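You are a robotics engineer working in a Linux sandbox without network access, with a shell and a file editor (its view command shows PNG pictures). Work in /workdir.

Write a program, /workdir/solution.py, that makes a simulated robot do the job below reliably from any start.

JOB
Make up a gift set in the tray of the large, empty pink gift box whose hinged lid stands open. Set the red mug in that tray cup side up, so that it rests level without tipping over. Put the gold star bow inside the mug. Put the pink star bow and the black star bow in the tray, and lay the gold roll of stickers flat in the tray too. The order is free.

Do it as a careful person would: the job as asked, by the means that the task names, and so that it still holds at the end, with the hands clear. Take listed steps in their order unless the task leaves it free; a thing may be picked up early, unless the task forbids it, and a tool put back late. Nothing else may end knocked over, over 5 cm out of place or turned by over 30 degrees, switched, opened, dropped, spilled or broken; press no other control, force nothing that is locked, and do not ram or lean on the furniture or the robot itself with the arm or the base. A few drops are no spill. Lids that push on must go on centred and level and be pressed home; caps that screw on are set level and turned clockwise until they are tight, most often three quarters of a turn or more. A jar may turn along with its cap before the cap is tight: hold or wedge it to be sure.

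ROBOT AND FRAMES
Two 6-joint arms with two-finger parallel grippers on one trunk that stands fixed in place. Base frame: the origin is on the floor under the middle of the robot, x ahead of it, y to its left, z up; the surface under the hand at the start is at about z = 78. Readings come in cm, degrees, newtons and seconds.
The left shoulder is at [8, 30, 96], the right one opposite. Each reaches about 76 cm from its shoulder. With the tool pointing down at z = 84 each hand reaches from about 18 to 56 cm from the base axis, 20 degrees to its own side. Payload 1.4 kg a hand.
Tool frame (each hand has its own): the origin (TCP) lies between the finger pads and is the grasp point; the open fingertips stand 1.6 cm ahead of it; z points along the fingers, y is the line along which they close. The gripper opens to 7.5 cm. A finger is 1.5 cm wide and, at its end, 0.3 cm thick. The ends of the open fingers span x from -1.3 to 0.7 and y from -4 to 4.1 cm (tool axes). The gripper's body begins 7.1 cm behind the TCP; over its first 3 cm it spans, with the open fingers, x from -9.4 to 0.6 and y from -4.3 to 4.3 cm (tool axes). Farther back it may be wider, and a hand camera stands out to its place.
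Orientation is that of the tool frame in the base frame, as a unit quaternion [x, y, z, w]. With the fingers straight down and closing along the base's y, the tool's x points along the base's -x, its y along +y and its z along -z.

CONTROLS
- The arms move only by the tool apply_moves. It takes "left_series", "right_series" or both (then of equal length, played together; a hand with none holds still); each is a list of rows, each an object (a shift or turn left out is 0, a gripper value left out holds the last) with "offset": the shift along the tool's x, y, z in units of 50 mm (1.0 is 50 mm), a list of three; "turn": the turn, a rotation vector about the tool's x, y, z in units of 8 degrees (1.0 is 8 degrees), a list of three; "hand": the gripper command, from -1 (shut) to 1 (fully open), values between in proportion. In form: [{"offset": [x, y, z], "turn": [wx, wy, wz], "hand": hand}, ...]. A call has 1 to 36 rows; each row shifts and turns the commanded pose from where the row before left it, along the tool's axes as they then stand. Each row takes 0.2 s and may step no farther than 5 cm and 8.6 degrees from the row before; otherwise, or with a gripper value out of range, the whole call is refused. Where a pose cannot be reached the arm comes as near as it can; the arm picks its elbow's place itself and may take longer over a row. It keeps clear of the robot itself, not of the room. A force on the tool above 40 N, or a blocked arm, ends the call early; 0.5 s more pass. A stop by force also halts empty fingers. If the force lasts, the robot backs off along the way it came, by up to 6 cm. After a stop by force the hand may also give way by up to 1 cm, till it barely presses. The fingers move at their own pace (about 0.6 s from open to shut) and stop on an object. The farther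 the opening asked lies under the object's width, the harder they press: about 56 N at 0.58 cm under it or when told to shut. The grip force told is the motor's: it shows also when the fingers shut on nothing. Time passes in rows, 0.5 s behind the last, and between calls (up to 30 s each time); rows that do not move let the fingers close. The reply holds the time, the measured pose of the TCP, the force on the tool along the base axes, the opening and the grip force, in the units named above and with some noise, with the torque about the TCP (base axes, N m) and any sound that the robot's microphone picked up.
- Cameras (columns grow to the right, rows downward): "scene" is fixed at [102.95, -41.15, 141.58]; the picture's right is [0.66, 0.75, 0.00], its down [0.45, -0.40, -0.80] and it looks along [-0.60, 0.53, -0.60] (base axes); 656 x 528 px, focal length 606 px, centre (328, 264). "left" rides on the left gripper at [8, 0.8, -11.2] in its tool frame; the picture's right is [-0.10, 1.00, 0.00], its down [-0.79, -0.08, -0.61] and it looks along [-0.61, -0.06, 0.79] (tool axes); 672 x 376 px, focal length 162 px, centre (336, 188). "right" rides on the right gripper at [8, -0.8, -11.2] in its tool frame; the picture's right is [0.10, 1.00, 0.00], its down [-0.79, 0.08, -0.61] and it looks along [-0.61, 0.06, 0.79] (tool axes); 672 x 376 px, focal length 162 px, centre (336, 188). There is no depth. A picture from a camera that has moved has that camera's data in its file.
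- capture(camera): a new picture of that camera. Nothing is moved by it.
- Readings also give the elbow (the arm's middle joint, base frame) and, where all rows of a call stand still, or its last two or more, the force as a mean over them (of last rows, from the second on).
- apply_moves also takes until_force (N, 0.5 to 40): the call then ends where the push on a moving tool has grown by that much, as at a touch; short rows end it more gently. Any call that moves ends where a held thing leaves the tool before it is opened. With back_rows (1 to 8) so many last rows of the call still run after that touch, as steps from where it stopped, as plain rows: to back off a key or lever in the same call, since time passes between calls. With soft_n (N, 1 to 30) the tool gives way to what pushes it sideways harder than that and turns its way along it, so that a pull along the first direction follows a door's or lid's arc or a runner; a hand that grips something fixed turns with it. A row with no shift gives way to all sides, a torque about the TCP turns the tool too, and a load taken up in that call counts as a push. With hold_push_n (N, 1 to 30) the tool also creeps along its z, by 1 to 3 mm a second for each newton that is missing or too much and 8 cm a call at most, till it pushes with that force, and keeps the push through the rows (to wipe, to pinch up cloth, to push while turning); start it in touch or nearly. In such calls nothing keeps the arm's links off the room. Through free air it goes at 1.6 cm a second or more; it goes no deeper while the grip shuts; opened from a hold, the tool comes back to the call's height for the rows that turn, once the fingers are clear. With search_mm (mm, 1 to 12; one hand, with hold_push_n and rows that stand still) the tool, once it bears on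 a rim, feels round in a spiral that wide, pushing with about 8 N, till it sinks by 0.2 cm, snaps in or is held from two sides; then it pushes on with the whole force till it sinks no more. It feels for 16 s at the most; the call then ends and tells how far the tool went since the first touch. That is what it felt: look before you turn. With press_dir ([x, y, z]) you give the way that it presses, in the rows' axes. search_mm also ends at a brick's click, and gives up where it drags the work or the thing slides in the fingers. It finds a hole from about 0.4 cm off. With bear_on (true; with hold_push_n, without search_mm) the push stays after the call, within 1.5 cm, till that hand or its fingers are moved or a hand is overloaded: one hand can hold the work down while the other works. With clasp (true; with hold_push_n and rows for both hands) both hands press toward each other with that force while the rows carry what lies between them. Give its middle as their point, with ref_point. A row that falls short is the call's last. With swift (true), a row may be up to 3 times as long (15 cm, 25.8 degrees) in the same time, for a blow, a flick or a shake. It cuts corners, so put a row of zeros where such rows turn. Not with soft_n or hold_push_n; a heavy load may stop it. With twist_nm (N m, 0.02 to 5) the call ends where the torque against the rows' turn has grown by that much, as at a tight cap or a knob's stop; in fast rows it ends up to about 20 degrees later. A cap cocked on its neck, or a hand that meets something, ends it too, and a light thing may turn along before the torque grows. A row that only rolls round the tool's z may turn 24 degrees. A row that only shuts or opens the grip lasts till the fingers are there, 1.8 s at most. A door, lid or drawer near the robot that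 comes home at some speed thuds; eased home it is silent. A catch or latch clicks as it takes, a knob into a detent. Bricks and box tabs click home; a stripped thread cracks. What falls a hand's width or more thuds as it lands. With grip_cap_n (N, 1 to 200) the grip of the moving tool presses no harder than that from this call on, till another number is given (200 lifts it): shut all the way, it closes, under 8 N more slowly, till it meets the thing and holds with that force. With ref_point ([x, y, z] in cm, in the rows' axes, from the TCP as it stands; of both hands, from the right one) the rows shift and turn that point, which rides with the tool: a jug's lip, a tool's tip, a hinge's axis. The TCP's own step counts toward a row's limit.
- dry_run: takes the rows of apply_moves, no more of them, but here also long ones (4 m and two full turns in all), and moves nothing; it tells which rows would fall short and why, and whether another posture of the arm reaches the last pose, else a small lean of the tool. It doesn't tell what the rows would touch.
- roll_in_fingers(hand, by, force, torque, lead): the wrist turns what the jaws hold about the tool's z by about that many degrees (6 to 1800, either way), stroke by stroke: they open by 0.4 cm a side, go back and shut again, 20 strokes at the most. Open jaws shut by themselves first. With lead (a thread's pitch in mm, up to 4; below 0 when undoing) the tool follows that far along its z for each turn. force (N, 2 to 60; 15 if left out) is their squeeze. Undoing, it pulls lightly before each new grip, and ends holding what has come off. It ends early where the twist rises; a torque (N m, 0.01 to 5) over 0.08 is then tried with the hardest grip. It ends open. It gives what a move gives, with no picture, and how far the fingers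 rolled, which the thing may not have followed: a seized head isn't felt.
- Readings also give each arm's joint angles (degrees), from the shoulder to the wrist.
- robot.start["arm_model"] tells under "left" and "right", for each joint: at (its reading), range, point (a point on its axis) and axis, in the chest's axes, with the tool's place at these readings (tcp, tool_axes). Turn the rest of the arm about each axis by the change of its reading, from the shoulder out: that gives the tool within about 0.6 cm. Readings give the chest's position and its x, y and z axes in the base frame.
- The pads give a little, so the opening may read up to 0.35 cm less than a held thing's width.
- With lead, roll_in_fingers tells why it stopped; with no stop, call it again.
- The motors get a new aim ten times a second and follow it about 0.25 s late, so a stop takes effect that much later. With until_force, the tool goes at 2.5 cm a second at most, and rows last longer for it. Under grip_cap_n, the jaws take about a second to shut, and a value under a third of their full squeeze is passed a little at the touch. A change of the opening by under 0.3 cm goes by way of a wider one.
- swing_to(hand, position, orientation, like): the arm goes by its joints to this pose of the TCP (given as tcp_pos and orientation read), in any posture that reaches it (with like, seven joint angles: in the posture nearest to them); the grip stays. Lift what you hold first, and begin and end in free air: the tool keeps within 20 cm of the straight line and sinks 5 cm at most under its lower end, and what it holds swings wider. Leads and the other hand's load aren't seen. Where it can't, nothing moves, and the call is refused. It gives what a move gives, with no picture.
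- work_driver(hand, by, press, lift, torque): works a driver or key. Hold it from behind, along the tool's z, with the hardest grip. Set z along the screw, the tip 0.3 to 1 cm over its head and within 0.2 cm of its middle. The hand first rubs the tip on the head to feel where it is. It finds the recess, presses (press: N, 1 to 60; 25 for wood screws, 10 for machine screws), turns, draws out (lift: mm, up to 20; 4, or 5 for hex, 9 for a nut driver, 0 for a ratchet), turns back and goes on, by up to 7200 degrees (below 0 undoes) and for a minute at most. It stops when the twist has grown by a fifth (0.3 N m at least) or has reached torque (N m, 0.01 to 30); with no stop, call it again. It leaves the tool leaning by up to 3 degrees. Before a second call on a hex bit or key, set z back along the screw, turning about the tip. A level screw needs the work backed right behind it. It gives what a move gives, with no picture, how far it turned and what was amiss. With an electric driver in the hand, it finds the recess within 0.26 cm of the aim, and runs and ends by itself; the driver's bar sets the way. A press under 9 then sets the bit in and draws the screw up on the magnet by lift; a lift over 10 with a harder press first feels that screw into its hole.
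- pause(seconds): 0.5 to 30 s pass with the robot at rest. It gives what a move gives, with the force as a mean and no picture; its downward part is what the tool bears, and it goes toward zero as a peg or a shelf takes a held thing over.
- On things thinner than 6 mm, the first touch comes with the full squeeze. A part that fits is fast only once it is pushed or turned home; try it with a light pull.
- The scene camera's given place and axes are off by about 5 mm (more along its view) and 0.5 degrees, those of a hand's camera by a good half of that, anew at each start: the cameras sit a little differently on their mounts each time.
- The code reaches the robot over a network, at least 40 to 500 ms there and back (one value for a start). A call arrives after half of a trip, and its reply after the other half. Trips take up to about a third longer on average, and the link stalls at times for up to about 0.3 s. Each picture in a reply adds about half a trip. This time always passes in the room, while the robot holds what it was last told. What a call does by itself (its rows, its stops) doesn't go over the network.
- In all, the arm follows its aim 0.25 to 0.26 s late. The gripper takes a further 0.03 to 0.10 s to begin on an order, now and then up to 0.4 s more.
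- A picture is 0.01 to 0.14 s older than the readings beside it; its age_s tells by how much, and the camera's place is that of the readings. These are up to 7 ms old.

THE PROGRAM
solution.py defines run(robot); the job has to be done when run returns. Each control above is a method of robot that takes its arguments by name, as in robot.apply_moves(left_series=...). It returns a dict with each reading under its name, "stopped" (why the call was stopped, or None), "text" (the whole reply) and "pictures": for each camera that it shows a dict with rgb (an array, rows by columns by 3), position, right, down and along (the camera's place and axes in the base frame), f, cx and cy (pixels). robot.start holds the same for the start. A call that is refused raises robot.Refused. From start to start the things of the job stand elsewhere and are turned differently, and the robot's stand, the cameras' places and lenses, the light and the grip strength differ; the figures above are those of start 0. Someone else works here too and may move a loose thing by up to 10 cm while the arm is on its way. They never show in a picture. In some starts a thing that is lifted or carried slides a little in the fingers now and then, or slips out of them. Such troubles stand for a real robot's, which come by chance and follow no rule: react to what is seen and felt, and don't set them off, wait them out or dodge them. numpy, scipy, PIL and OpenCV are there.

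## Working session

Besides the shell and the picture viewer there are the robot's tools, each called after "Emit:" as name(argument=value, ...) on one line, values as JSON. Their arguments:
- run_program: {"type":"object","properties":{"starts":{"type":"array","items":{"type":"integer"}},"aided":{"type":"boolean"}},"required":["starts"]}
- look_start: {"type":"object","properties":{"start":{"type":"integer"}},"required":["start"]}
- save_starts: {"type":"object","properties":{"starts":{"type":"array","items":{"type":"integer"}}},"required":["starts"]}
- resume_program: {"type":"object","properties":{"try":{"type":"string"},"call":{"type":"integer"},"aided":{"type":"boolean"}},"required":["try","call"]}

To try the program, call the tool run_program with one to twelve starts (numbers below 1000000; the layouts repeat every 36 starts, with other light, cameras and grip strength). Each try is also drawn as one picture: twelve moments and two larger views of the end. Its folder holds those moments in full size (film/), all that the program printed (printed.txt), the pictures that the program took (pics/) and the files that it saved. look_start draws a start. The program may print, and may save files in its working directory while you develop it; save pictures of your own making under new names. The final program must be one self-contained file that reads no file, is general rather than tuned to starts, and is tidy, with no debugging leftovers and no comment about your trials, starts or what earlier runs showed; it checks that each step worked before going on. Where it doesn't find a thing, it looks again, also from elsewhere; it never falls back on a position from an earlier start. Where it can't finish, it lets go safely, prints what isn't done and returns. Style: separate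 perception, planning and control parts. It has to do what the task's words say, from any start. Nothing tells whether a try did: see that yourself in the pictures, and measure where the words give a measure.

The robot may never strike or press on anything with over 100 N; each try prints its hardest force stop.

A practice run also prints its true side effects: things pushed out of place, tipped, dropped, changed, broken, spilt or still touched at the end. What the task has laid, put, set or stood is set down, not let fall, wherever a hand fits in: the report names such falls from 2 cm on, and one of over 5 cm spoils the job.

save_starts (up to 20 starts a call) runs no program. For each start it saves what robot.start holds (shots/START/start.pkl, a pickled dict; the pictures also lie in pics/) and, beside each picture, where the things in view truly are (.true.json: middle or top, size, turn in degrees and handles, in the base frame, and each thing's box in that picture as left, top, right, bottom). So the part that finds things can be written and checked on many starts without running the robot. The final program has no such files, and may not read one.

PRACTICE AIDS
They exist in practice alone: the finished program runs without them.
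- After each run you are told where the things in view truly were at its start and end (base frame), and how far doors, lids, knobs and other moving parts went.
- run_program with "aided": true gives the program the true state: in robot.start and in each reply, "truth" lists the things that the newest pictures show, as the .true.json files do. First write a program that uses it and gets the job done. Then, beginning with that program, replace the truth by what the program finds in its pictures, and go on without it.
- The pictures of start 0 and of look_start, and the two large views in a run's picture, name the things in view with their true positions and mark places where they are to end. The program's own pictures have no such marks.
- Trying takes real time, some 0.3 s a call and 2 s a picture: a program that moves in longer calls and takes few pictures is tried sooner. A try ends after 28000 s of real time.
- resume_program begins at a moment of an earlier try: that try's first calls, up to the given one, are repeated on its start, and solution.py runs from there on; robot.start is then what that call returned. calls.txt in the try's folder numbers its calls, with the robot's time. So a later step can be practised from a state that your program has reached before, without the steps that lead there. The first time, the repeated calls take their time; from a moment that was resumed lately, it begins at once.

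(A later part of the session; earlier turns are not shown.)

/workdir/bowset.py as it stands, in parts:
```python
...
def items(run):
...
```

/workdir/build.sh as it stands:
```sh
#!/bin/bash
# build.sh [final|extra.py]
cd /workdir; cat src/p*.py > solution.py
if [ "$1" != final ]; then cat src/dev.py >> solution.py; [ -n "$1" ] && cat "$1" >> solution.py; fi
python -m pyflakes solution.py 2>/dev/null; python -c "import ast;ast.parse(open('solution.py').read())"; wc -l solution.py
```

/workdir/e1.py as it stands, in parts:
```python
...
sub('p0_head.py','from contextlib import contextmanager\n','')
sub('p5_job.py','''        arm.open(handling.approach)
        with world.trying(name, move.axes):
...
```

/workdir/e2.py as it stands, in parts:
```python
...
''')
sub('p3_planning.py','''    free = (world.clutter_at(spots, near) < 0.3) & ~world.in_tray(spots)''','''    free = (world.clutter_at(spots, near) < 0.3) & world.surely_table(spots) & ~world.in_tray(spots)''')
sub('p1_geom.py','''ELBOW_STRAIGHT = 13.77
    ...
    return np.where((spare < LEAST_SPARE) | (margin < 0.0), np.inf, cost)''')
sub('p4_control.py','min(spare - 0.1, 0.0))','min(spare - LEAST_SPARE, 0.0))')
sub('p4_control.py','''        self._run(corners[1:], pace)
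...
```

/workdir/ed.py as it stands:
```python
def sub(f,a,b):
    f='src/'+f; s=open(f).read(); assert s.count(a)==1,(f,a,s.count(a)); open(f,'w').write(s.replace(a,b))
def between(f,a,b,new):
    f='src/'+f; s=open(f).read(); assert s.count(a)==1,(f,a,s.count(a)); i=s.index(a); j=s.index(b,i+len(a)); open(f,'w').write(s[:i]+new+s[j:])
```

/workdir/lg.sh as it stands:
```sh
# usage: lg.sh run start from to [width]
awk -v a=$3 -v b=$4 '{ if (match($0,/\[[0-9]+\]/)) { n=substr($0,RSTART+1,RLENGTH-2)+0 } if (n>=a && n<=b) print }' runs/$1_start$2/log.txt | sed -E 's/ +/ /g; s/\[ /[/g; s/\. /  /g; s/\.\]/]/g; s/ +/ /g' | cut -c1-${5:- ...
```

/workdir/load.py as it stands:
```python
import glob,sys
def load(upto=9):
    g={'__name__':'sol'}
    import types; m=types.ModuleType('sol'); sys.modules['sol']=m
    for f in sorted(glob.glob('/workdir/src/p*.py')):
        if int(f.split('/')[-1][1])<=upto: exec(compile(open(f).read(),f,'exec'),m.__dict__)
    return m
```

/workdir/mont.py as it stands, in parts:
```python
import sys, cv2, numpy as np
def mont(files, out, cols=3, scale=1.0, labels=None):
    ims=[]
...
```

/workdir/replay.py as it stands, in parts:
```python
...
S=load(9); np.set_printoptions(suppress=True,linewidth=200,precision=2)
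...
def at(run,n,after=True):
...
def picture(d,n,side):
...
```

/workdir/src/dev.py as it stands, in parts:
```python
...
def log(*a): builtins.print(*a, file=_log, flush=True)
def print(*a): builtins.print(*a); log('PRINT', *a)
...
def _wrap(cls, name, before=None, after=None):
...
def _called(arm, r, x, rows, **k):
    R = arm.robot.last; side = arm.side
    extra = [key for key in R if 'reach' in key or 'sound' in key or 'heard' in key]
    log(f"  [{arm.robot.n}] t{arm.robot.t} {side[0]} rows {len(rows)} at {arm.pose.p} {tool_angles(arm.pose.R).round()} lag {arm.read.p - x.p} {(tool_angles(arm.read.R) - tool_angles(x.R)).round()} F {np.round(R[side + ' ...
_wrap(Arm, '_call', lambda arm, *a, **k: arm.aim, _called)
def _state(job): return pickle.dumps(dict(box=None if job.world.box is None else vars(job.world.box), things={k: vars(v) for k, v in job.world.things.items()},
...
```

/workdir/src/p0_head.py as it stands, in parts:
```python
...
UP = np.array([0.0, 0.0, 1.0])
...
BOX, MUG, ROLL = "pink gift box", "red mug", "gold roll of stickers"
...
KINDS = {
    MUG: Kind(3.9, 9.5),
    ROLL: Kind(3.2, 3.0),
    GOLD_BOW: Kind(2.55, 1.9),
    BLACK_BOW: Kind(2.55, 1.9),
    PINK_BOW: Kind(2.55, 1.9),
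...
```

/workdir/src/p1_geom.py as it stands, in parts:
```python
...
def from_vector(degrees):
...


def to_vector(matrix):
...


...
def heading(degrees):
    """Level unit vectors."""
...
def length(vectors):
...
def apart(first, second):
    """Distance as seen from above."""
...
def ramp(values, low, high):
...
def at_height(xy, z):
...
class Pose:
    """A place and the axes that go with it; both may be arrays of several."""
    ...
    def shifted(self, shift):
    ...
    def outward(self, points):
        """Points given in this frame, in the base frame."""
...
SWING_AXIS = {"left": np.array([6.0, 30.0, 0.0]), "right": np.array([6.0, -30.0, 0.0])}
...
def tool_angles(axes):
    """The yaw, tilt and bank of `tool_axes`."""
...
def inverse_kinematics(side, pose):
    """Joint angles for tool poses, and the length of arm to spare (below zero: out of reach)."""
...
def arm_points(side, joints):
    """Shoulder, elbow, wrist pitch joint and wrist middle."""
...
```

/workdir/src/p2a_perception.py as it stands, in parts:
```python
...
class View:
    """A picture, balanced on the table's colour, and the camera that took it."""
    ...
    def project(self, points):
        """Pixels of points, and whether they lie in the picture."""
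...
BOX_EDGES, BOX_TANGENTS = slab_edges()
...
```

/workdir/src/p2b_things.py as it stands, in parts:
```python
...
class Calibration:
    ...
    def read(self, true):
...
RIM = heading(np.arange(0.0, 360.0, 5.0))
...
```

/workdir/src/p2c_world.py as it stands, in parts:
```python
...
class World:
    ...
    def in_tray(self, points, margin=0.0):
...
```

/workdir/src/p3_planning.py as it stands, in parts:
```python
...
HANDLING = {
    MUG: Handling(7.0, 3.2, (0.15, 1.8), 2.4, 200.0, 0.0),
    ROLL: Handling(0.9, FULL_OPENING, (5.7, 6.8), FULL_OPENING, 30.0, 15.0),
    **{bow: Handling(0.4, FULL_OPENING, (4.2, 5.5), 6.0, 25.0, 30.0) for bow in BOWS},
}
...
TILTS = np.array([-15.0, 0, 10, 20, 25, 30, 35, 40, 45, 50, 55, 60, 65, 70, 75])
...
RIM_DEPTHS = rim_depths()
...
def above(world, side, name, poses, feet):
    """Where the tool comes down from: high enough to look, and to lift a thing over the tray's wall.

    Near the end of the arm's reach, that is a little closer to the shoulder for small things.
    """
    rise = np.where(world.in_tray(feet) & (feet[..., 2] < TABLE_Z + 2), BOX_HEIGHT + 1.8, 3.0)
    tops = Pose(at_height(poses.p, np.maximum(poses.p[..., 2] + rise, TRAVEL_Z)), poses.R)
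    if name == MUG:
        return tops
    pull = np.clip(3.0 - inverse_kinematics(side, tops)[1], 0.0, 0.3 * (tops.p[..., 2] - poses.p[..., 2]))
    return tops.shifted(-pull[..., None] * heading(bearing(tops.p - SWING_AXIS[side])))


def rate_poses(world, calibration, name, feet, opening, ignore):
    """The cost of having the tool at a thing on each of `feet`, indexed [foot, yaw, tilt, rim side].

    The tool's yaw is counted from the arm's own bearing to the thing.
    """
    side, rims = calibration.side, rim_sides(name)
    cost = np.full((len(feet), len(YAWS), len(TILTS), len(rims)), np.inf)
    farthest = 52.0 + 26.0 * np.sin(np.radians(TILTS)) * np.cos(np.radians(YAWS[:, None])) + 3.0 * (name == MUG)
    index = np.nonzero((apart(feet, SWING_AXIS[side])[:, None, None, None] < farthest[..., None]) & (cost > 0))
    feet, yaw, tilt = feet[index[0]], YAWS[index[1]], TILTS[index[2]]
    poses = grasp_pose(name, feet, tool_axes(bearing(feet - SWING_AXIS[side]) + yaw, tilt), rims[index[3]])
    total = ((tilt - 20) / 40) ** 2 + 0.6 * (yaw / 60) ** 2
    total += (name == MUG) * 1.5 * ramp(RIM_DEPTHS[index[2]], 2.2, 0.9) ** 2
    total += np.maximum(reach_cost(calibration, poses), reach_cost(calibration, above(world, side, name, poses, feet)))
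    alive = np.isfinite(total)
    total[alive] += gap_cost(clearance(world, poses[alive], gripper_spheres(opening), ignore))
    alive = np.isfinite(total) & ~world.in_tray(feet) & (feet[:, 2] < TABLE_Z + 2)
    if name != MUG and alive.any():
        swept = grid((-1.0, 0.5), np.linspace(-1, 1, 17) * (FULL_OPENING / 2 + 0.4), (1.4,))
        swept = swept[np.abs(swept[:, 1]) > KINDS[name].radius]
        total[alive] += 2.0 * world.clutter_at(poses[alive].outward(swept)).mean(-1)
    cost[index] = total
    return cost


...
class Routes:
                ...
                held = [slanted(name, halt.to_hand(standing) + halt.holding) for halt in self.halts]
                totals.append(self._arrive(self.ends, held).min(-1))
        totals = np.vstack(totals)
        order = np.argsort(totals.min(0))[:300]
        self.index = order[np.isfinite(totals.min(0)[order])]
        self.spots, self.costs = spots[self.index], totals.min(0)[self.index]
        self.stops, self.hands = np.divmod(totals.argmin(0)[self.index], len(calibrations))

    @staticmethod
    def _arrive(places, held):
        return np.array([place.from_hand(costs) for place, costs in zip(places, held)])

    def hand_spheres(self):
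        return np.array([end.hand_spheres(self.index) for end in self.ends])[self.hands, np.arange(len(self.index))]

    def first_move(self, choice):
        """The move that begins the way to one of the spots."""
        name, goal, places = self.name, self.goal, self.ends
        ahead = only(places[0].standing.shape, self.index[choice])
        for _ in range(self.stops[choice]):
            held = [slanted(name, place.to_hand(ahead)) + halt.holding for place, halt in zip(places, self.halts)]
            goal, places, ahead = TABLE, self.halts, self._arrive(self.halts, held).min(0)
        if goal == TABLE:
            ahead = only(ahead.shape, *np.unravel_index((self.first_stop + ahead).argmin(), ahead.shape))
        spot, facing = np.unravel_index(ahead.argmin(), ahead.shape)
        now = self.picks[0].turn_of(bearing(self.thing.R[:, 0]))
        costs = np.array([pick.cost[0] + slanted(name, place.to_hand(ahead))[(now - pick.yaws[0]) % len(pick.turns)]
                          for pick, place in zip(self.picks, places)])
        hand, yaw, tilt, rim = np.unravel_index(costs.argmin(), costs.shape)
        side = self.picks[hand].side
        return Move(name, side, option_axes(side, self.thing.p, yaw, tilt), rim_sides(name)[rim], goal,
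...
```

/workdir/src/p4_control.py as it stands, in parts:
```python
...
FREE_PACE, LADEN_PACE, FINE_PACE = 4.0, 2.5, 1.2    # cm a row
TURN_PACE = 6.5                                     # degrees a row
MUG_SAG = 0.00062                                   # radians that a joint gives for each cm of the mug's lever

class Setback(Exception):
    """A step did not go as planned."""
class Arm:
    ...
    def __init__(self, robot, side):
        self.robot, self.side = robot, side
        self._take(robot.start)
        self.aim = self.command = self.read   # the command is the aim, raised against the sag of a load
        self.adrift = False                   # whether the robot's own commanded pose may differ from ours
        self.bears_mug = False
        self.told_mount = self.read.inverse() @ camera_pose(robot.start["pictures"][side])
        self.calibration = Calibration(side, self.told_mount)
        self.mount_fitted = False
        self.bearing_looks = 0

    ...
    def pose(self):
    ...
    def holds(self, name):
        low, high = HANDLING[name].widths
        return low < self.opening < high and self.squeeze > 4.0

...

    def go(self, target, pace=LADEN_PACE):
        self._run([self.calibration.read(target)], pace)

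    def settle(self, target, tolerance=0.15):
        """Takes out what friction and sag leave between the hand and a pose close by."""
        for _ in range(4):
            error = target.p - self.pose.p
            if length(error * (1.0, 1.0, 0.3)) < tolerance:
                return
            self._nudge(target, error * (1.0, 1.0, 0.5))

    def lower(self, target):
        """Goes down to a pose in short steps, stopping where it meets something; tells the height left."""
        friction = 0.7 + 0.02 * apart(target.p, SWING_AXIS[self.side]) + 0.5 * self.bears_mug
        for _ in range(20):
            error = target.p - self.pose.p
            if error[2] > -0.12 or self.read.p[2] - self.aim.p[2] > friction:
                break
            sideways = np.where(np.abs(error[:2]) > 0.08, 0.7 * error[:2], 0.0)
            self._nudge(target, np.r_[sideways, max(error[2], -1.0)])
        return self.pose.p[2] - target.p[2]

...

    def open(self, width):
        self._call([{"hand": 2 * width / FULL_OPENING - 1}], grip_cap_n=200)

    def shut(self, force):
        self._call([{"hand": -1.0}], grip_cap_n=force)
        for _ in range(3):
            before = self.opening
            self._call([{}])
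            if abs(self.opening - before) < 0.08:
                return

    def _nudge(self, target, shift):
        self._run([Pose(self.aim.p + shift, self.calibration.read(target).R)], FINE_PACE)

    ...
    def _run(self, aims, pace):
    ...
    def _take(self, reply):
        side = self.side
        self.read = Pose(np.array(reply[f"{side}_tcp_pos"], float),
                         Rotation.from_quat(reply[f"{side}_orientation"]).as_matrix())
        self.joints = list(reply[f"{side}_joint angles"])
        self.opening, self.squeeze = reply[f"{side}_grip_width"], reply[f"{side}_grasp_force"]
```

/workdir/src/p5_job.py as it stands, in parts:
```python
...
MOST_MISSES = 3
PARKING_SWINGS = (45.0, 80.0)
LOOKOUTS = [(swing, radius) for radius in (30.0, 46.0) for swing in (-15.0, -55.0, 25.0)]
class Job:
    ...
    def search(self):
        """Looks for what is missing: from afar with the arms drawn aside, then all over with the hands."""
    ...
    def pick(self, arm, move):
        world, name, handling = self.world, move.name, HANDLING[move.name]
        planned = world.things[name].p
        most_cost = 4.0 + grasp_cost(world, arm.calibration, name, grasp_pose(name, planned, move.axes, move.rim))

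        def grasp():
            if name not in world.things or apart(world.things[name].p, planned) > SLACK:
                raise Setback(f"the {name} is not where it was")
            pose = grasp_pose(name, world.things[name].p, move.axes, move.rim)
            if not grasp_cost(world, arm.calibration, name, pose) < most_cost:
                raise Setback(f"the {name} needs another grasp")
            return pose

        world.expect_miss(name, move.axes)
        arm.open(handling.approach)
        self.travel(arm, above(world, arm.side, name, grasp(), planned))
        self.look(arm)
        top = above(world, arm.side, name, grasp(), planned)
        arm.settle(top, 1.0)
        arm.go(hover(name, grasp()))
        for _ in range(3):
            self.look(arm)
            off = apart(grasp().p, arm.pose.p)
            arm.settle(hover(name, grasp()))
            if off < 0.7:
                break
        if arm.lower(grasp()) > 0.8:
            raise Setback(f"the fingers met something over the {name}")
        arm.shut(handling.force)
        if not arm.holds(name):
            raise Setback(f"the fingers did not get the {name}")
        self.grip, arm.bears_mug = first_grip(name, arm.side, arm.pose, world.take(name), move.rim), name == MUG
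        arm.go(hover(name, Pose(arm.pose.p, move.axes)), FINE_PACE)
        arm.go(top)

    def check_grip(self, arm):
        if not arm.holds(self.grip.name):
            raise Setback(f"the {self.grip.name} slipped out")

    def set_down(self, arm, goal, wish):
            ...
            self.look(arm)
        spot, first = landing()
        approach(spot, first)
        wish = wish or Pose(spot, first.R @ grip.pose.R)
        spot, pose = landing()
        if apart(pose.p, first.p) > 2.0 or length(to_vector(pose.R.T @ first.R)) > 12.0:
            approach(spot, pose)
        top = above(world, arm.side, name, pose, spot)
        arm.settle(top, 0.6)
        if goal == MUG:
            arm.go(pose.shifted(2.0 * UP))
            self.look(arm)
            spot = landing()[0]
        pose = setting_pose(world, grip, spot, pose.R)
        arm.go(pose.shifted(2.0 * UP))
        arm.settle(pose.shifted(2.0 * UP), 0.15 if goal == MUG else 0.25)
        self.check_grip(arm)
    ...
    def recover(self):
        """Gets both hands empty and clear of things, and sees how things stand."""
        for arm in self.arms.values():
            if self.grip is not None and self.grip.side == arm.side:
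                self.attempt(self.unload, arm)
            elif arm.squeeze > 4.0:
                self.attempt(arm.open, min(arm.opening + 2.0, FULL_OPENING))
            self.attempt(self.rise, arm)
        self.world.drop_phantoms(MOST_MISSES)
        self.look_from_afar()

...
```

```bash
cd /workdir && ./lg.sh 016 21 148 175 230; echo; ./lg.sh 016 4 5 30 200
```

```text
 [148] t180.9 r rows 3 at [67.47 -20.96 90.9 ] [9 44 -0] lag [0.12 -0.06 -0.6 ] [-0 -1 0] F [11 1 2] w 6.02 g 0.0 
LOOK [149] right True twist [-4.1 -1.5 0.3] shift [-1.4 -0.06 1.05] | red mu[66.6 20.6] gold r[72.7 -14 ] pink s[72.7 -26.8] black [70.3 -20.5] h4
 truth mug[66.4 20.3 82.7] star[73.2 -26.7 79.2] star[70.7 -20.9 79.2] seal[72.2 -14.2 79.8]
LOOK [150] scene None | red mu[66.6 20.6] gold r[72.7 -14 ] pink s[72.7 -26.8] black [70.3 -20.5] h3
 truth mug[66.4 20.3 82.7] star[73.2 -26.7 79.2] star[70.7 -20.9 79.2] seal[72.2 -14.2 79.8]
 [151] t187.8 r rows 15 at [31.26 -55.16 96.73] [-45 20 0] lag [-0.2 0.29 -0.27] [-0 -0 0] F [1 1 -1] w 6.02 g 0.0 
PICK red mug left [-49 75 -0] rim 1 -> tray [70.47 -3.33 78.3 ] cost 7.8
 [153] t189.6 l rows 1 at [31.53 55.51 97.07] [45 21 0] lag [0.07 0.05 0.07] [-0 1 0] F [-2 -2 -2] w 3.21 g 0.0 
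 [154] t194.4 l rows 20 at [68.98 23.81 91.75] [-49 75 1] lag [-0 0.28 0.25] [-1 -0 1] F [-9 -0 0] w 3.21 g 0.1 
LOOK [156] left False twist [-0.7 -1.4 2.1] shift [-0.99 -0.2 -0.16] | red mu[66.8 20 ] gold r[72.7 -14 ] pink s[72.7 -26.8] black [70.3 -20.5] h4
 truth mug[66.4 20.3 82.7] star[73.2 -26.7 79.2] star[70.7 -20.9 79.2] seal[72.2 -14.2 79.8]
 [157] t196.6 l rows 1 at [69.23 23.11 90.92] [-52 76 3] lag [0.07 0.22 1.13] [-3 0 3] F [-5 1 2] w 3.21 g 0.2 
LOOK [158] left False twist [-0.7 -1.4 2.1] shift [-0.99 -0.2 -0.16] | red mu[66.7 19.9] gold r[72.7 -14 ] pink s[72.7 -26.8] black [70.3 -20.5] h3
 truth mug[66.4 20.3 82.7] star[73.2 -26.7 79.2] star[70.7 -20.9 79.2] seal[72.2 -14.2 79.8]
 [159] t198.0 l rows 1 at [69.13 22.97 90.19] [-51 75 2] lag [0.09 0.22 1 ] [-2 0 2] F [2 1 2] w 3.21 g 0.1 
 [160] t198.7 l rows 1 at [69.13 22.9 89.98] [-52 76 3] lag [0.12 0.26 0.99] [-3 0 3] F [6 2 1] w 3.21 g 0.1 
 [161] t199.5 l rows 1 at [69.12 22.87 88.9 ] [-51 75 2] lag [0.11 0.23 0.91] [-2 0 2] F [-1 1 2] w 3.21 g 0.1 
 [162] t200.3 l rows 1 at [69.14 22.86 87.93] [-51 75 2] lag [0.13 0.22 0.94] [-2 0 2] F [-5 0 2] w 3.21 g 0.0 
 [163] t201.1 l rows 1 at [69.15 22.85 87.69] [-51 75 2] lag [0.14 0.21 0.95] [-2 0 2] F [-0 0 2] w 3.21 g 0.0 
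 [164] t202.5 l rows 1 at [69.15 22.81 87.68] [-52 76 3] lag [0.14 0.17 0.94] [-3 0 3] F [-2 -0 3] w 0.49 g 51.2 
 [165] t203.2 l rows 1 at [69.15 22.81 87.68] [-52 76 3] lag [0.14 0.17 0.94] [-3 0 3] F [-2 1 2] w 0.49 g 51.9 
 [166] t205.1 l rows 6 at [69.25 22.78 89.24] [-45 75 -4] lag [0.1 -0.03 -0.55] [4 -0 -4] F [10 1 -6] w 0.34 g 52.5 
 [167] t205.9 l rows 1 at [69.33 22.89 91.17] [-45 75 -3] lag [0.17 0 -0.33] [4 -0 -3] F [2 -1 -5] w 0.33 g 52.0 
SET tray [70.47 -3.33 78.3 ]
LOOK [168] left True twist [0.1 -1.9 2.1] shift [-2.72 0.82 -0.56] grip [9.99 -3.7 4.49] up [-0.03 0.08 1 ] | gold r[72.7 -14 ] pink s[72.7 -26.8] black [70.3 -20.5] h3
 truth mug[67.6 20.4 85 ]tilt10<tool [5 -2.2 4.1]> star[73.2 -26.7 79.2] star[70.7 -20.9 79.2] seal[72.2 -14.2 79.8]
PRINT Setback: no place for the red mug
RECOVER ['red mug'] set()
SET table None
LOOK [169] left True twist [0 -1.9 2.3] shift [-2.73 1.05 -0.61] grip [9.99 -3.7 4.49] up [-0.03 0.08 1 ] | gold r[72.7 -14 ] pink s[72.7 -26.8] black [70.3 -20.5] h3
 truth mug[67.6 20.4 85 ]tilt10<tool [5 -2.3 4.2]> star[73.2 -26.7 79.2] star[70.7 -20.9 79.2] seal[72.2 -14.2 79.8]
 [170] t210.4 l rows 8 at [55.03 33.53 94.3 ] [-4 73 1] lag [1.82 -0.17 2.38] [-5 3 3] F [-5 0 0] w 0.0 g 40.1 stopped in row 8 (left hand): the held thing left the tool; the commanded pose is now the measured one
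PRINT Setback: the left arm was stopped: stopped in row 8 (left hand): the held thing left the tool; the commanded pose is now the measured one
LOOK [171] scene None | gold r[72.7 -14 ] pink s[72.7 -26.8] black [70.3 -20.5] red mu[64.4 25.9] h4
 truth mug[64.4 25.7 82.7] star[73.2 -26.7 79.2] star[70.7 -20.9 79.2] seal[72.2 -14.2 79.8]
PICK red mug left [16 40 0] rim 1 -> table [36 9 78] cost 8.1
 [172] t214.3 l rows 1 at [55.05 33.51 94.33] [-4 73 1] lag [0.02 -0.02 0.03] [0 0 -0] F [-3 -1 0] w 3.22 g 0.1 
 [174] t217.0 l rows 6 at [62.62 29.58 92.01] [16 40 0] lag [-0.15 0.27 0.51] [-0 0 0] F [-13 2 -2] w 3.22 g 0.0 

LOOK [5] left True twist [3.1 1.2 2.6] shift [-0.37 1.41 -0.51] | red mu[65.5 -21.3] gold r[26.3 -43.8] gold s[63.7 3.2] black [37.4 -13.4] pink s[57.6 -26.2] h4
 truth mug[65.8 -21.2 82.7] star[63.7 3.7 78.9] star[57.6 -25.9 78.9] star[37.3 -13.5 78.9] seal[26.2 -43.8 79.5]
 [6] t15.9 l rows 14 at [31.48 55.37 97.21] [45 20 0] lag [0.02 -0.08 0.21] [-0 0 0] F [-1 -2 -0] w 7.52 g 0.1 
PICK gold star bow right [30 45 0] rim 0 -> red mug [65.48 -21.25 87.5 ] cost 0.9
 [8] t17.8 r rows 1 at [31.54 -55.36 96.74] [-45 19 -0] lag [0.09 0.1 -0.26] [0 -1 0] F [2 -2 0] w 7.5 g 0.0 
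 [9] t22.7 r rows 20 at [60.24 0.89 92.06] [29 46 -0] lag [0.05 -0.24 0.56] [-1 1 0] F [-11 -7 -3] w 7.5 g 0.1 
LOOK [11] right False twist [3.9 0.7 3.2] shift [-0.26 0.67 0.04] | red mu[65.5 -21.3] gold r[26.3 -43.8] gold s[63.9 5.4] black [37.4 -13.4] pink s[57.6 -26.2] h9
 truth mug[65.8 -21.2 82.7] star[63.7 3.7 78.9] star[57.6 -25.9 78.9] star[37.3 -13.5 78.9] seal[26.2 -43.8 79.5]
 [12] t25.6 r rows 2 at [60.63 3.44 91.81] [30 46 -0] lag [0.11 -0.09 0.57] [0 1 0] F [-10 -6 -2] w 7.5 g 0.0 
 [13] t27.1 r rows 4 at [63.29 5.11 84.12] [30 45 -0] lag [-0.08 0.02 0.23] [0 0 -0] F [-14 -8 -0] w 7.5 g 0.1 
LOOK [14] right False twist [3.9 0.7 3.2] shift [-0.26 0.67 0.04] | red mu[65.5 -21.3] gold r[26.3 -43.8] gold s[63.8 5.3] black [37.4 -13.4] pink s[57.6 -26.2] h9
 truth mug[65.8 -21.2 82.7] star[63.7 3.7 78.9]<tool [4.1 -1.4 3.4]> star[57.6 -25.9 78.9] star[37.3 -13.5 78.9] seal[26.2 -43.8 79.5]
 [15] t28.9 r rows 1 at [62.92 4.88 82.92] [30 44 -0] lag [-0.21 -0.06 -1.04] [0 -1 -0] F [7 4 -2] w 7.5 g 0.1 
 [16] t29.8 r rows 1 at [63.5 5.18 85.28] [30 46 -0] lag [0.09 0.12 0.63] [0 1 0] F [-8 -5 -0] w 7.5 g 0.1 
 [17] t30.7 r rows 1 at [62.72 4.67 82.61] [30 43 -0] lag [-0.39 -0.21 -1.55] [0 -2 -0] F [10 6 -1] w 7.5 g 0.0 
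 [18] t31.6 r rows 1 at [64.04 5.46 86.73] [30 47 -0] lag [0.45 0.25 1.72] [-0 2 0] F [-11 -8 -0] w 7.5 g 0.0 
 [19] t32.6 r rows 1 at [62.52 4.65 82.07] [30 43 -0] lag [-0.48 -0.23 -1.94] [0 -2 -0] F [15 10 -2] w 7.5 g 0.0 
 [20] t33.6 r rows 1 at [63.64 5.3 84.59] [30 46 -0] lag [0.17 0.18 1.14] [0 1 0] F [-1 -0 1] w 7.5 g 0.0 
 [21] t34.7 r rows 1 at [62.95 4.85 81.7 ] [30 44 -0] lag [-0.22 -0.06 -0.75] [0 -1 -0] F [14 8 -2] w 7.5 g 0.0 
 [22] t35.7 r rows 1 at [63.23 5 82.38] [30 45 -0] lag [-0.11 -0.01 0.12] [0 0 -0] F [-6 -4 -0] w 7.5 g 0.0 
 [23] t36.6 r rows 1 at [63.46 5.15 82.29] [30 46 -0] lag [0.12 0.14 0.9 ] [0 1 -0] F [-0 -1 2] w 7.5 g 0.0 
 [24] t37.7 r rows 1 at [63.44 5.05 81.54] [30 46 -0] lag [0.28 0.14 0.93] [-0 1 0] F [13 8 2] w 7.5 g 0.1 
 [25] t39.8 r rows 1 at [63.45 5.13 81.49] [30 46 0] lag [0.29 0.22 0.88] [-0 1 0] F [-0 0 2] w 5.1 g 24.1 
 [26] t40.8 r rows 1 at [63.45 5.13 81.51] [30 46 0] lag [0.29 0.22 0.9 ] [-0 1 0] F [1 1 1] w 5.1 g 23.2 
 [27] t42.3 r rows 4 at [63.54 5.19 85.01] [30 46 0] lag [0.09 0.06 0.7 ] [-0 1 0] F [-13 -7 0] w 5.1 g 23.2 
 [28] t43.8 r rows 4 at [60.79 3.5 91.33] [30 45 -0] lag [0.08 0.04 -0.17] [0 -0 0] F [9 6 1] w 5.2 g 0.0 
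SET red mug [65.48 -21.25 87.5 ]
PRINT Setback: the gold star bow slipped out
RECOVER ['gold star bow'] set()
LOOK [29] scene None | red mu[65.5 -21.3] gold r[26.3 -43.8] black [37.4 -13.4] pink s[57.6 -26.2] h4
 truth mug[65.8 -21.2 82.7] star[61 2.2 88.3]tilt2 star[57.6 -25.9 78.9] star[37.3 -13.5 78.9] seal[26.2 -43.8 79.5]
SEARCH ['gold star bow'] set()
 [30] t50.4 r rows 21 at [31.26 -55.36 96.45] [-45 19 -0] lag [-0.19 0.1 -0.55] [0 -1 -0] F [4 -2 -1] w 5.09 g 23.5 
```

View /workdir/runs/016_start21/film.png

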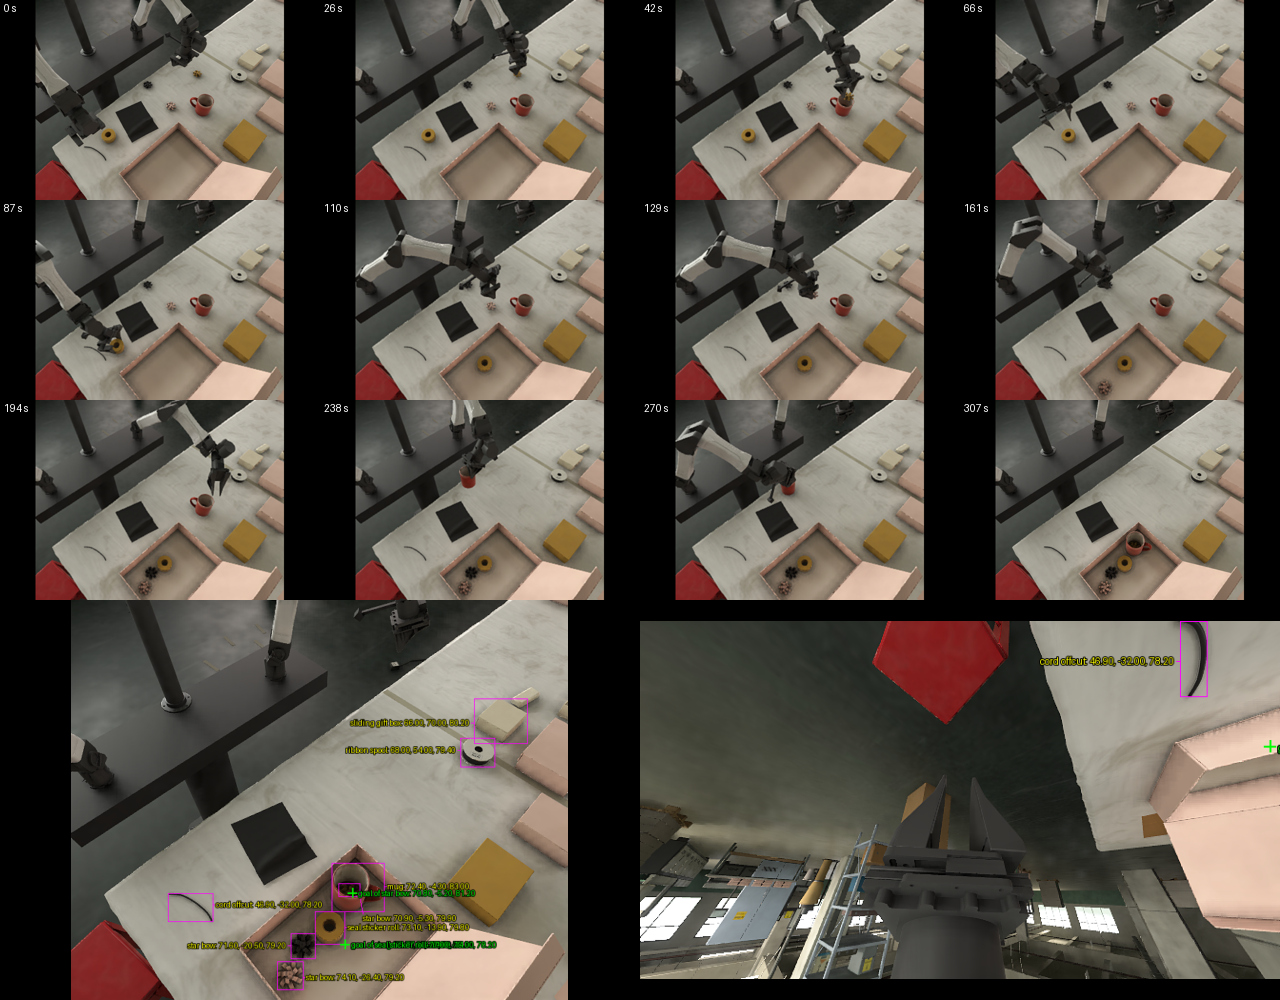

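```bash
cd /workdir && cat bowset.py | head -40; cat > ov.py <<'EOF'
# ov.py run n[,n...] : hand picture with the believed things drawn in
from replay import *
import cv2
from mont import mont
run=sys.argv[1]; fs=[]
for n in map(int,sys.argv[2].split(',')):
    d,e,(W,A,g)=at(run,n); side=e[1]; pic=picture(d,n,side); k=2
    v=S.View(pic)
    if side!='scene': v.eye=A[side].pose@A[side].calibration.mount
    im=cv2.resize(pic['rgb'],None,fx=k,fy=k,interpolation=cv2.INTER_CUBIC)
    def dots(P,c):
        px,ok=v.project(P)
        for p in px[ok]: cv2.circle(im,tuple(np.rint((p+.5)*k-.5).astype(int).tolist()),1,c,-1)
    T=dict(W.things)
    if g and side!='scene' and W.held: T[W.held]=A[side].pose@g
    for name,p in T.items():
        K=S.KINDS[name]
        for z in (0,K.height): dots(p.outward(S.at_height(K.radius*S.RIM[::2],z)),(0,255,0))
    if W.box is not None: dots(W.box.outward(S.BOX_EDGES[::2]),(0,128,255))
    if len(sys.argv)>3:
        x0,y0,x1,y1=map(int,sys.argv[3].split(',')); im=im[y0*k:y1*k,x0*k:x1*k]
    Image.fromarray(im).save(f'v/o{n}.png'); fs.append(f'v/o{n}.png')
mont(fs,'v/a.png',2,1.0 if len(sys.argv)>3 else 0.6)
EOF
python ov.py 016_start21 156,158,168,169 170,20,500,290
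```

```text
# cache of labelled views
from crop import *
import os,re
def items(run):
    d,st=states(run); B=None; last={}
    ok={int(m[0]) for m in re.findall(r'LOOK \[(\d+)\] (left|right) True',open(d+'/log.txt').read())}
    for n,side,b,a,T in st:
        if not T: continue
        W,A,g=build(a)
        bx=[t for t in T if t['name']=='large magnetic gift box']
        if bx: B=S.Pose(S.at_height(np.array(bx[0]['centre']),78.),S.turn(2,bx[0]['yaw']+90))
        if n==0 and side!='scene': continue
        X=W.box@B.inverse()
        bows=[X.outward(np.array(t['centre'])) for t in T if t['name']=='star bow']
        lab={}
        for name in S.BOWS:
            if name==W.held or (name==S.GOLD_BOW and W.bow_let_go is not None): lab[name]='none'
            elif name in W.things:
                c=[p for p in bows if S.apart(p,W.things[name].p)<4.5 and p[2]<80.5]
                if c: last[name]=min(c,key=lambda p:S.apart(p,W.things[name].p))
                if name in last and S.apart(last[name],W.things[name].p)<4.5: lab[name]=last[name]
        yield d,n,side,W,A,g,lab,n in ok
def make_view(d,n,side,W,A,g):
    pic=picture(d,n,side); v=S.View(pic)
    if side=='scene':
        for s,a in A.items(): v.block_arm(s,a.pose,a.opening)
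    else:
        arm=A[side]; v.eye=arm.pose@arm.calibration.mount; v.block_gripper(arm.pose,arm.opening,2)
        if g is not None and W.held: v.paint(v.blocked,(arm.pose@g).outward(S.body_points(W.held)),6)
    v.screen_slabs(W.slabs())
    for foot,radius,top in S.POSTS: v.screen_body(np.vstack([S.at_height(foot+radius*S.RIM[::9],z) for z in (83.,top)]))
    return v
```

View /workdir/v/a.png

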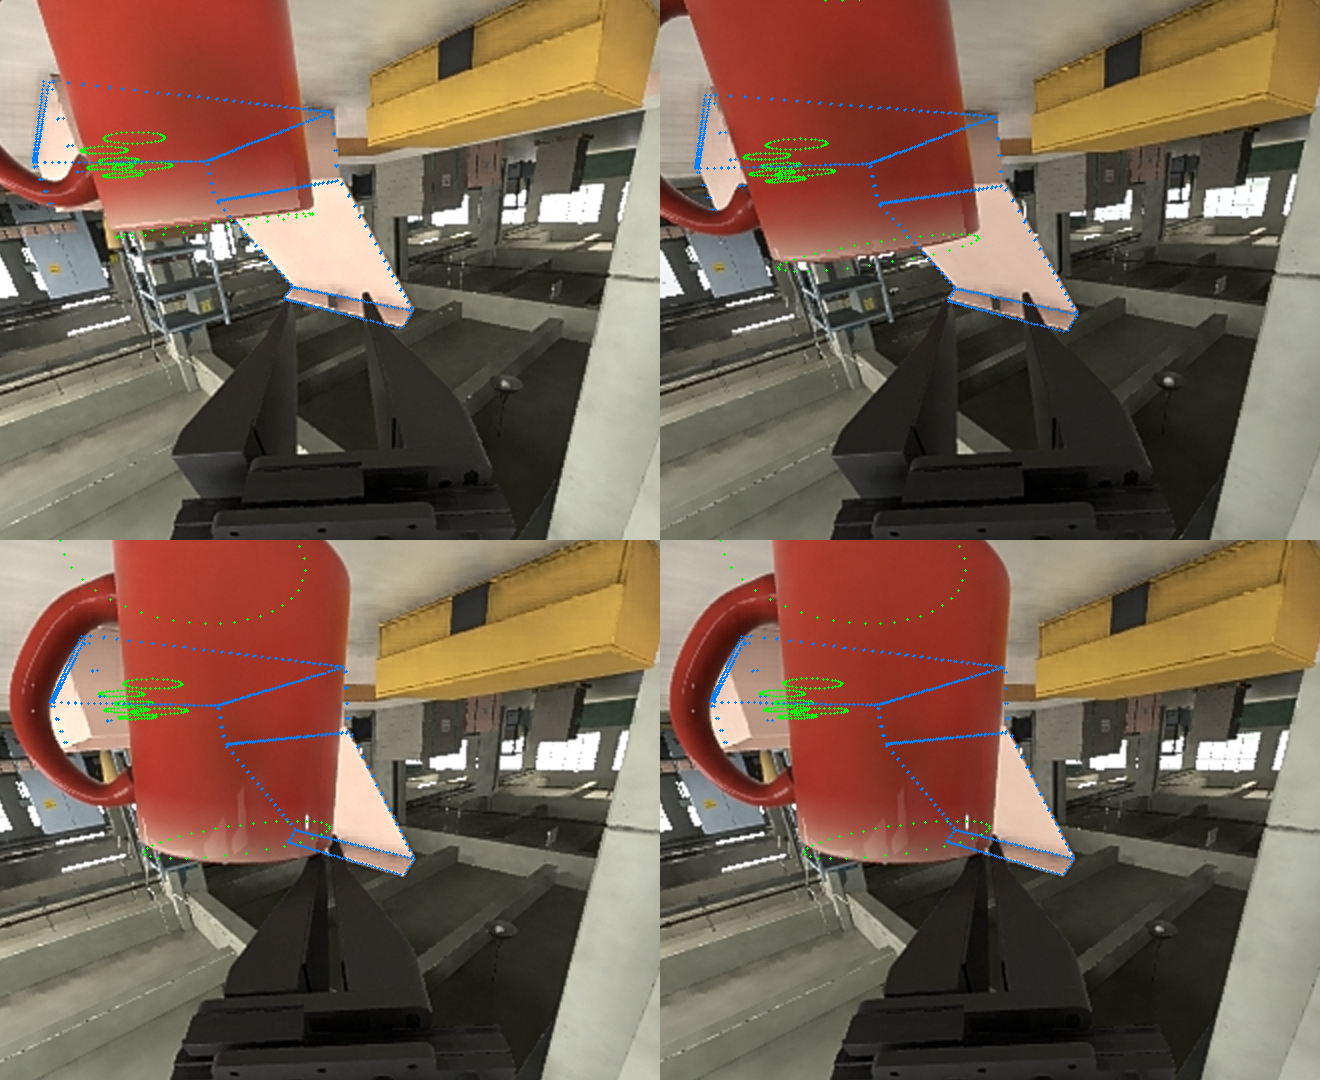

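```bash
cd /workdir && cat > mugs.py <<'EOF'
import re,glob,sys
for f in sorted(sum([glob.glob(f'runs/{p}*/log.txt') for p in sys.argv[1:]],[])):
    t=open(f).read()
    for b in re.split(r'\n(?=PICK)',t):
        if not b.startswith('PICK red mug'): continue
        L=b.split('\n'); ws=[float(m[1]) for l in L if (m:=re.search(r' w ([\d.]+) g ([\d.]+)',l)) and float(m[2])>20]
        z=[re.search(r'at \[(.*?)\]',l)[1].split()[2] for l in L if (m:=re.search(r' w ([\d.]+) g ([\d.]+)',l)) and float(m[2])>20][:1]
        tl=re.findall(r'mug\[[^\]]*\]tilt(\d+)',b)
        print(f.split('/')[1],re.sub(r' +',' ',L[0][13:60]),'z',z,'w',ws[:1],ws[2:3],ws[-1:],'tilts',tl)
EOF
python mugs.py 012 013 016; python -c "
from load import load
S=load(9); print(dict(zip(S.TILTS.tolist(),S.RIM_DEPTHS.round(2).tolist())))"; ls runs/016_start4; head -c 600 runs/016_start4/calls.txt
```

```text
012_start0 left [-9. 55. 0.] rim -1 -> tray [66.31 2.61  z ['86.55'] w [0.94] [0.85] [0.84] tilts ['2', '5', '5']
012_start1 left [23. 45. 0.] rim 1 -> table [51. 3. 78.] z ['86.24'] w [0.83] [0.81] [0.8] tilts ['2', '2', '2']
012_start1 right [57. 35. 0.] rim -1 -> tray [ 62.6 -29.2 z ['86.68'] w [0.62] [0.65] [0.65] tilts ['2', '2', '2']
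012_start3 left [-13. 65. -0.] rim 1 -> table [57. 15. 7 z ['87.04'] w [1.1] [0.81] [0.8] tilts ['1', '4', '3']
012_start3 right [62. 70. 0.] rim -1 -> tray [74.72 -3.52 z [] w [] [] [] tilts []
012_start3 right [ 0. 65. -0.] rim 1 -> tray [71.72 -3.4  z [] w [] [] [] tilts []
012_start3 right [62. 70. 0.] rim -1 -> tray [74.72 -3.52 z [] w [] [] [] tilts []
012_start3 right [21. 65. 0.] rim 1 -> tray [73.22 -3.46  z [] w [] [] [] tilts []
012_start3 left [-36. 70. 0.] rim 1 -> tray [71.72 -3.4 z [] w [] [] [] tilts []
012_start3 left [24. 20. 0.] rim 1 -> table [36. 9. 78.] z ['86.66'] w [0.59] [0.59] [0.59] tilts ['1', '1', '1']
012_start3 right [92. 65. 0.] rim -1 -> tray [71.72 -3.4  z ['86.72'] w [0.81] [0.79] [0.77] tilts ['4', '4', '5', '4', '4', '4']
012_start3 right [57. 65. -0.] rim -1 -> tray [71.72 -3.4  z ['86.88'] w [0.93] [0.73] [0.75] tilts ['1', '2', '3']
013_start14 left [ 0. 65. 0.] rim 1 -> table [30. 3. 78.] z ['88.03'] w [0.87] [0.82] [0.81] tilts ['3', '3']
013_start14 right [54. 55. -0.] rim -1 -> tray [ 71.57 -23. z ['87.48'] w [0.62] [0.61] [0.62] tilts ['1', '2']
013_start15 right [-8. 65. 0.] rim -1 -> tray [ 73.28 -54. z ['87.47'] w [0.82] [0.74] [0.69] tilts ['4', '5']
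013_start2 left [-3. 45. 0.] rim -1 -> table [ 33. -18.  z ['86.54'] w [0.73] [0.73] [0.68] tilts ['2', '3']
013_start2 right [43. 60. -0.] rim -1 -> tray [66.92 1.46 z ['87.2'] w [0.81] [0.65] [0.65] tilts ['1', '5']
013_start8 left [-36. 45. -0.] rim -1 -> tray [56.42 -3. z ['86.27'] w [0.75] [0.73] [0.73] tilts ['2']
013_start9 left [-37. 40. 0.] rim -1 -> table [48. 21.  z ['86.27'] w [0.69] [0.68] [0.6] tilts ['1', '2']
013_start9 right [30. 55. 0.] rim -1 -> tray [ 72. -13. z ['87.13'] w [0.84] [0.82] [0.73] tilts ['2', '2']
016_start17 left [-5. 50. -0.] rim -1 -> table [45. 9. 78. z ['86.61'] w [0.72] [0.72] [0.73] tilts ['2', '2']
016_start17 right [45. 65. -0.] rim -1 -> tray [71.73 -3.1  z ['87.58'] w [0.67] [0.66] [0.65] tilts ['2', '2']
016_start19 right [27. 30. 0.] rim 1 -> tray [ 54.78 -47.4 z ['87.06'] w [0.57] [0.57] [0.57] tilts ['2', '1']
016_start21 left [-49. 75. -0.] rim 1 -> tray [70.47 -3.3 z ['87.68'] w [0.49] [0.34] [0.0] tilts ['10', '10']
016_start21 left [16. 40. 0.] rim 1 -> table [36. 9. 78.] z ['86.56'] w [0.6] [0.6] [0.59] tilts ['3', '3']
016_start21 right [92. 65. -0.] rim -1 -> tray [70.42 -4.77 z ['87.52'] w [0.83] [0.78] [0.78] tilts ['3']
016_start3 left [-33. 75. 0.] rim 1 -> tray [73.22 -3.4 z ['88.29'] w [0.29] [0.33] [0.33] tilts ['5', '8']
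016_start4 right [-11. 35. 0.] rim -1 -> tray [ 55.79 - z ['86.32'] w [0.69] [0.67] [0.61] tilts ['1', '6', '2']
016_start9 left [-37. 40. 0.] rim -1 -> table [48. 21.  z ['85.99'] w [0.72] [0.7] [0.65] tilts ['2', '2']
016_start9 right [30. 55. -0.] rim -1 -> tray [ 72. -13. z ['87.07'] w [0.87] [0.88] [0.77] tilts ['3', '8']
{-15.0: 1.34, 0.0: 2.1, 10.0: 2.92, 20.0: 4.32, 25.0: 4.58, 30.0: 3.85, 35.0: 3.38, 40.0: 2.92, 45.0: 2.55, 50.0: 2.24, 55.0: 1.93, 60.0: 1.66, 65.0: 1.39, 70.0: 1.1, 75.0: 0.81}
calls.txt
film
film.png
log.txt
pics
printed.txt
solution.py
states.pkl
1 6.2 s apply_moves
2 7.2 s swing_to
3 9.8 s apply_moves
4 10.8 s swing_to
5 11.0 s capture
6 15.9 s apply_moves
7 16.8 s swing_to
8 17.8 s apply_moves
9 22.7 s apply_moves
10 23.7 s swing_to
11 23.9 s capture
12 25.6 s apply_moves
13 27.1 s apply_moves
14 27.4 s capture
15 28.9 s apply_moves
16 29.8 s apply_moves
17 30.7 s apply_moves
18 31.6 s apply_moves
19 32.6 s apply_moves
20 33.6 s apply_moves
21 34.7 s apply_moves
22 35.7 s apply_moves
23 36.6 s apply_moves
24 37.7 s apply_moves
25 39.8 s apply_moves
26 40.8 s apply_moves
27 42.3 s apply_moves
28 43.8 s apply_moves
29 44.1 s capture
30
```

```bash
cd /workdir && cat > e3.py <<'EOF'
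from ed import *
sub('p4_control.py','''        return low < self.opening < high and self.squeeze > 4.0''','''        return self.clenched and low < self.opening < high''')
sub('p4_control.py','''        self.bears_mug = False
        self.told_mount''','''        self.clenched = self.bears_mug = False
        self.told_mount''')
sub('p4_control.py','''    def open(self, width):
''','''    def open(self, width):
        self.clenched = False
''')
sub('p4_control.py','''    def shut(self, force):
''','''    def shut(self, force):
        self.clenched = True
''')
sub('p4_control.py','''        self.opening, self.squeeze = reply[f"{side}_grip_width"], reply[f"{side}_grasp_force"]''','''        self.opening = reply[f"{side}_grip_width"]''')
sub('p5_job.py','elif arm.squeeze > 4.0:','elif arm.clenched:')
sub('p4_control.py','''    def go(self, target, pace=LADEN_PACE):
        self._run([self.calibration.read(target)], pace)
''','''    def go(self, target, pace=LADEN_PACE, slack=0.0):
        """Goes straight to a pose, unless it is within `slack` of it as seen from above."""
        if apart(target.p, self.pose.p) >= slack:
            self._run([self.calibration.read(target)], pace)
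''')
sub('p4_control.py','''            self._nudge(target, error * (1.0, 1.0, 0.5))''','''            self._nudge(error * (1.0, 1.0, 0.7))''')
sub('p4_control.py','''            sideways = np.where(np.abs(error[:2]) > 0.08, 0.7 * error[:2], 0.0)
            self._nudge(target, np.r_[sideways, max(error[2], -1.0)])''','''            self._nudge(at_height(0.7 * error * (np.abs(error) > 0.08), 0.0), min(-error[2], 1.0))''')
between('p4_control.py','    def _nudge(','    @staticmethod','''    def _nudge(self, shift, drop=0.0):
        """Shifts the aim by the three big joints alone, which does not stir up the wrist's friction, and lowers it."""
        joints = inverse_kinematics(self.side, self.aim)[0]
        axes = np.array([UP, *[heading(joints[0] + 90.0)] * 2])
        sweeps = np.cross(axes, self.aim.p - [SWING_AXIS[self.side], *arm_points(self.side, joints)[:2]])
        turns = np.linalg.solve(sweeps @ sweeps.T + LEAST_LEVER ** 2 * np.eye(3), sweeps @ shift)
        tipping = from_vector(np.degrees(turns @ axes))
        self._run([Pose(self.aim.p + turns @ sweeps - drop * UP, tipping @ self.aim.R)], FINE_PACE)

''')
sub('p4_control.py','''MUG_SAG = ''','''LEAST_LEVER = 4.0                                   # damps corrections that the joints have little lever for
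MUG_SAG = ''')
sub('p5_job.py','arm.settle(top, 1.0)','arm.go(top, slack=1.0)')
sub('p5_job.py','arm.settle(top, 0.6)','arm.go(top, slack=0.7)')
sub('p3_planning.py','''    total += (name == MUG) * 1.5 * ramp(RIM_DEPTHS[index[2]], 2.2, 0.9) ** 2''','''    if name == MUG:
        total += np.where(world.in_tray(feet), 4.0, 1.5) * (np.maximum(2.2 - RIM_DEPTHS[index[2]], 0.0) / 1.1) ** 3''')
between('p5_job.py','        if arm.lower(grasp()) > 0.8:','        self.grip, arm.bears_mug = first_grip','''        self.close_on(arm, name, grasp())
''')
sub('p5_job.py','''    def check_grip(self, arm):''','''    @staticmethod
    def close_on(arm, name, pose):
        """Lowers the fingers and shuts them. A pinch that only gets the edge of the mug's rim is made again, deeper."""
        for deeper in (0.0, 0.4, 0.8):
            if deeper:
                arm.open(HANDLING[name].approach)
            if arm.lower(pose.shifted(-deeper * UP)) > 0.8 + deeper:
                raise Setback(f"the fingers met something over the {name}")
            arm.shut(HANDLING[name].force)
            if name != MUG or arm.opening > DEEP_PINCH:
                break
        if not arm.holds(name):
            raise Setback(f"the fingers did not get the {name}")

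    def check_grip(self, arm):''')
sub('p5_job.py','''PARKING_SWINGS =''','''DEEP_PINCH = 0.53   # the opening from which the pads lie well along the curve of the mug's wall
PARKING_SWINGS =''')
sub('p5_job.py','''        world, name, handling = self.world, move.name, HANDLING[move.name]''','''        world, name = self.world, move.name''')
sub('p5_job.py','arm.open(handling.approach)','arm.open(HANDLING[name].approach)')
sub('dev.py','''{(tool_angles(arm.read.R) - tool_angles(x.R)).round()}''','''{(inverse_kinematics(side, arm.read)[0] - inverse_kinematics(side, x)[0]).round(1)}''')
sub('dev.py','''g {arm.squeeze}''','''g {R[side + '_grasp_force']}''')
sub('dev.py','''_wrap(Arm, '_call',''','''def _ended(kind):
    def f(arm, r, n, target, *a, **k): log(f'  {kind} {arm.robot.n - n} err {target.p - arm.pose.p} rot {length(to_vector(target.R.T @ arm.pose.R)):.1f}')
    return f
_wrap(Arm, 'settle', lambda arm, *a, **k: arm.robot.n, _ended('settled'))
_wrap(Arm, 'lower', lambda arm, *a, **k: arm.robot.n, _ended('lowered'))
_wrap(Arm, '_call',''')
EOF
python e3.py && ./build.sh
```

```text
2114 solution.py
```

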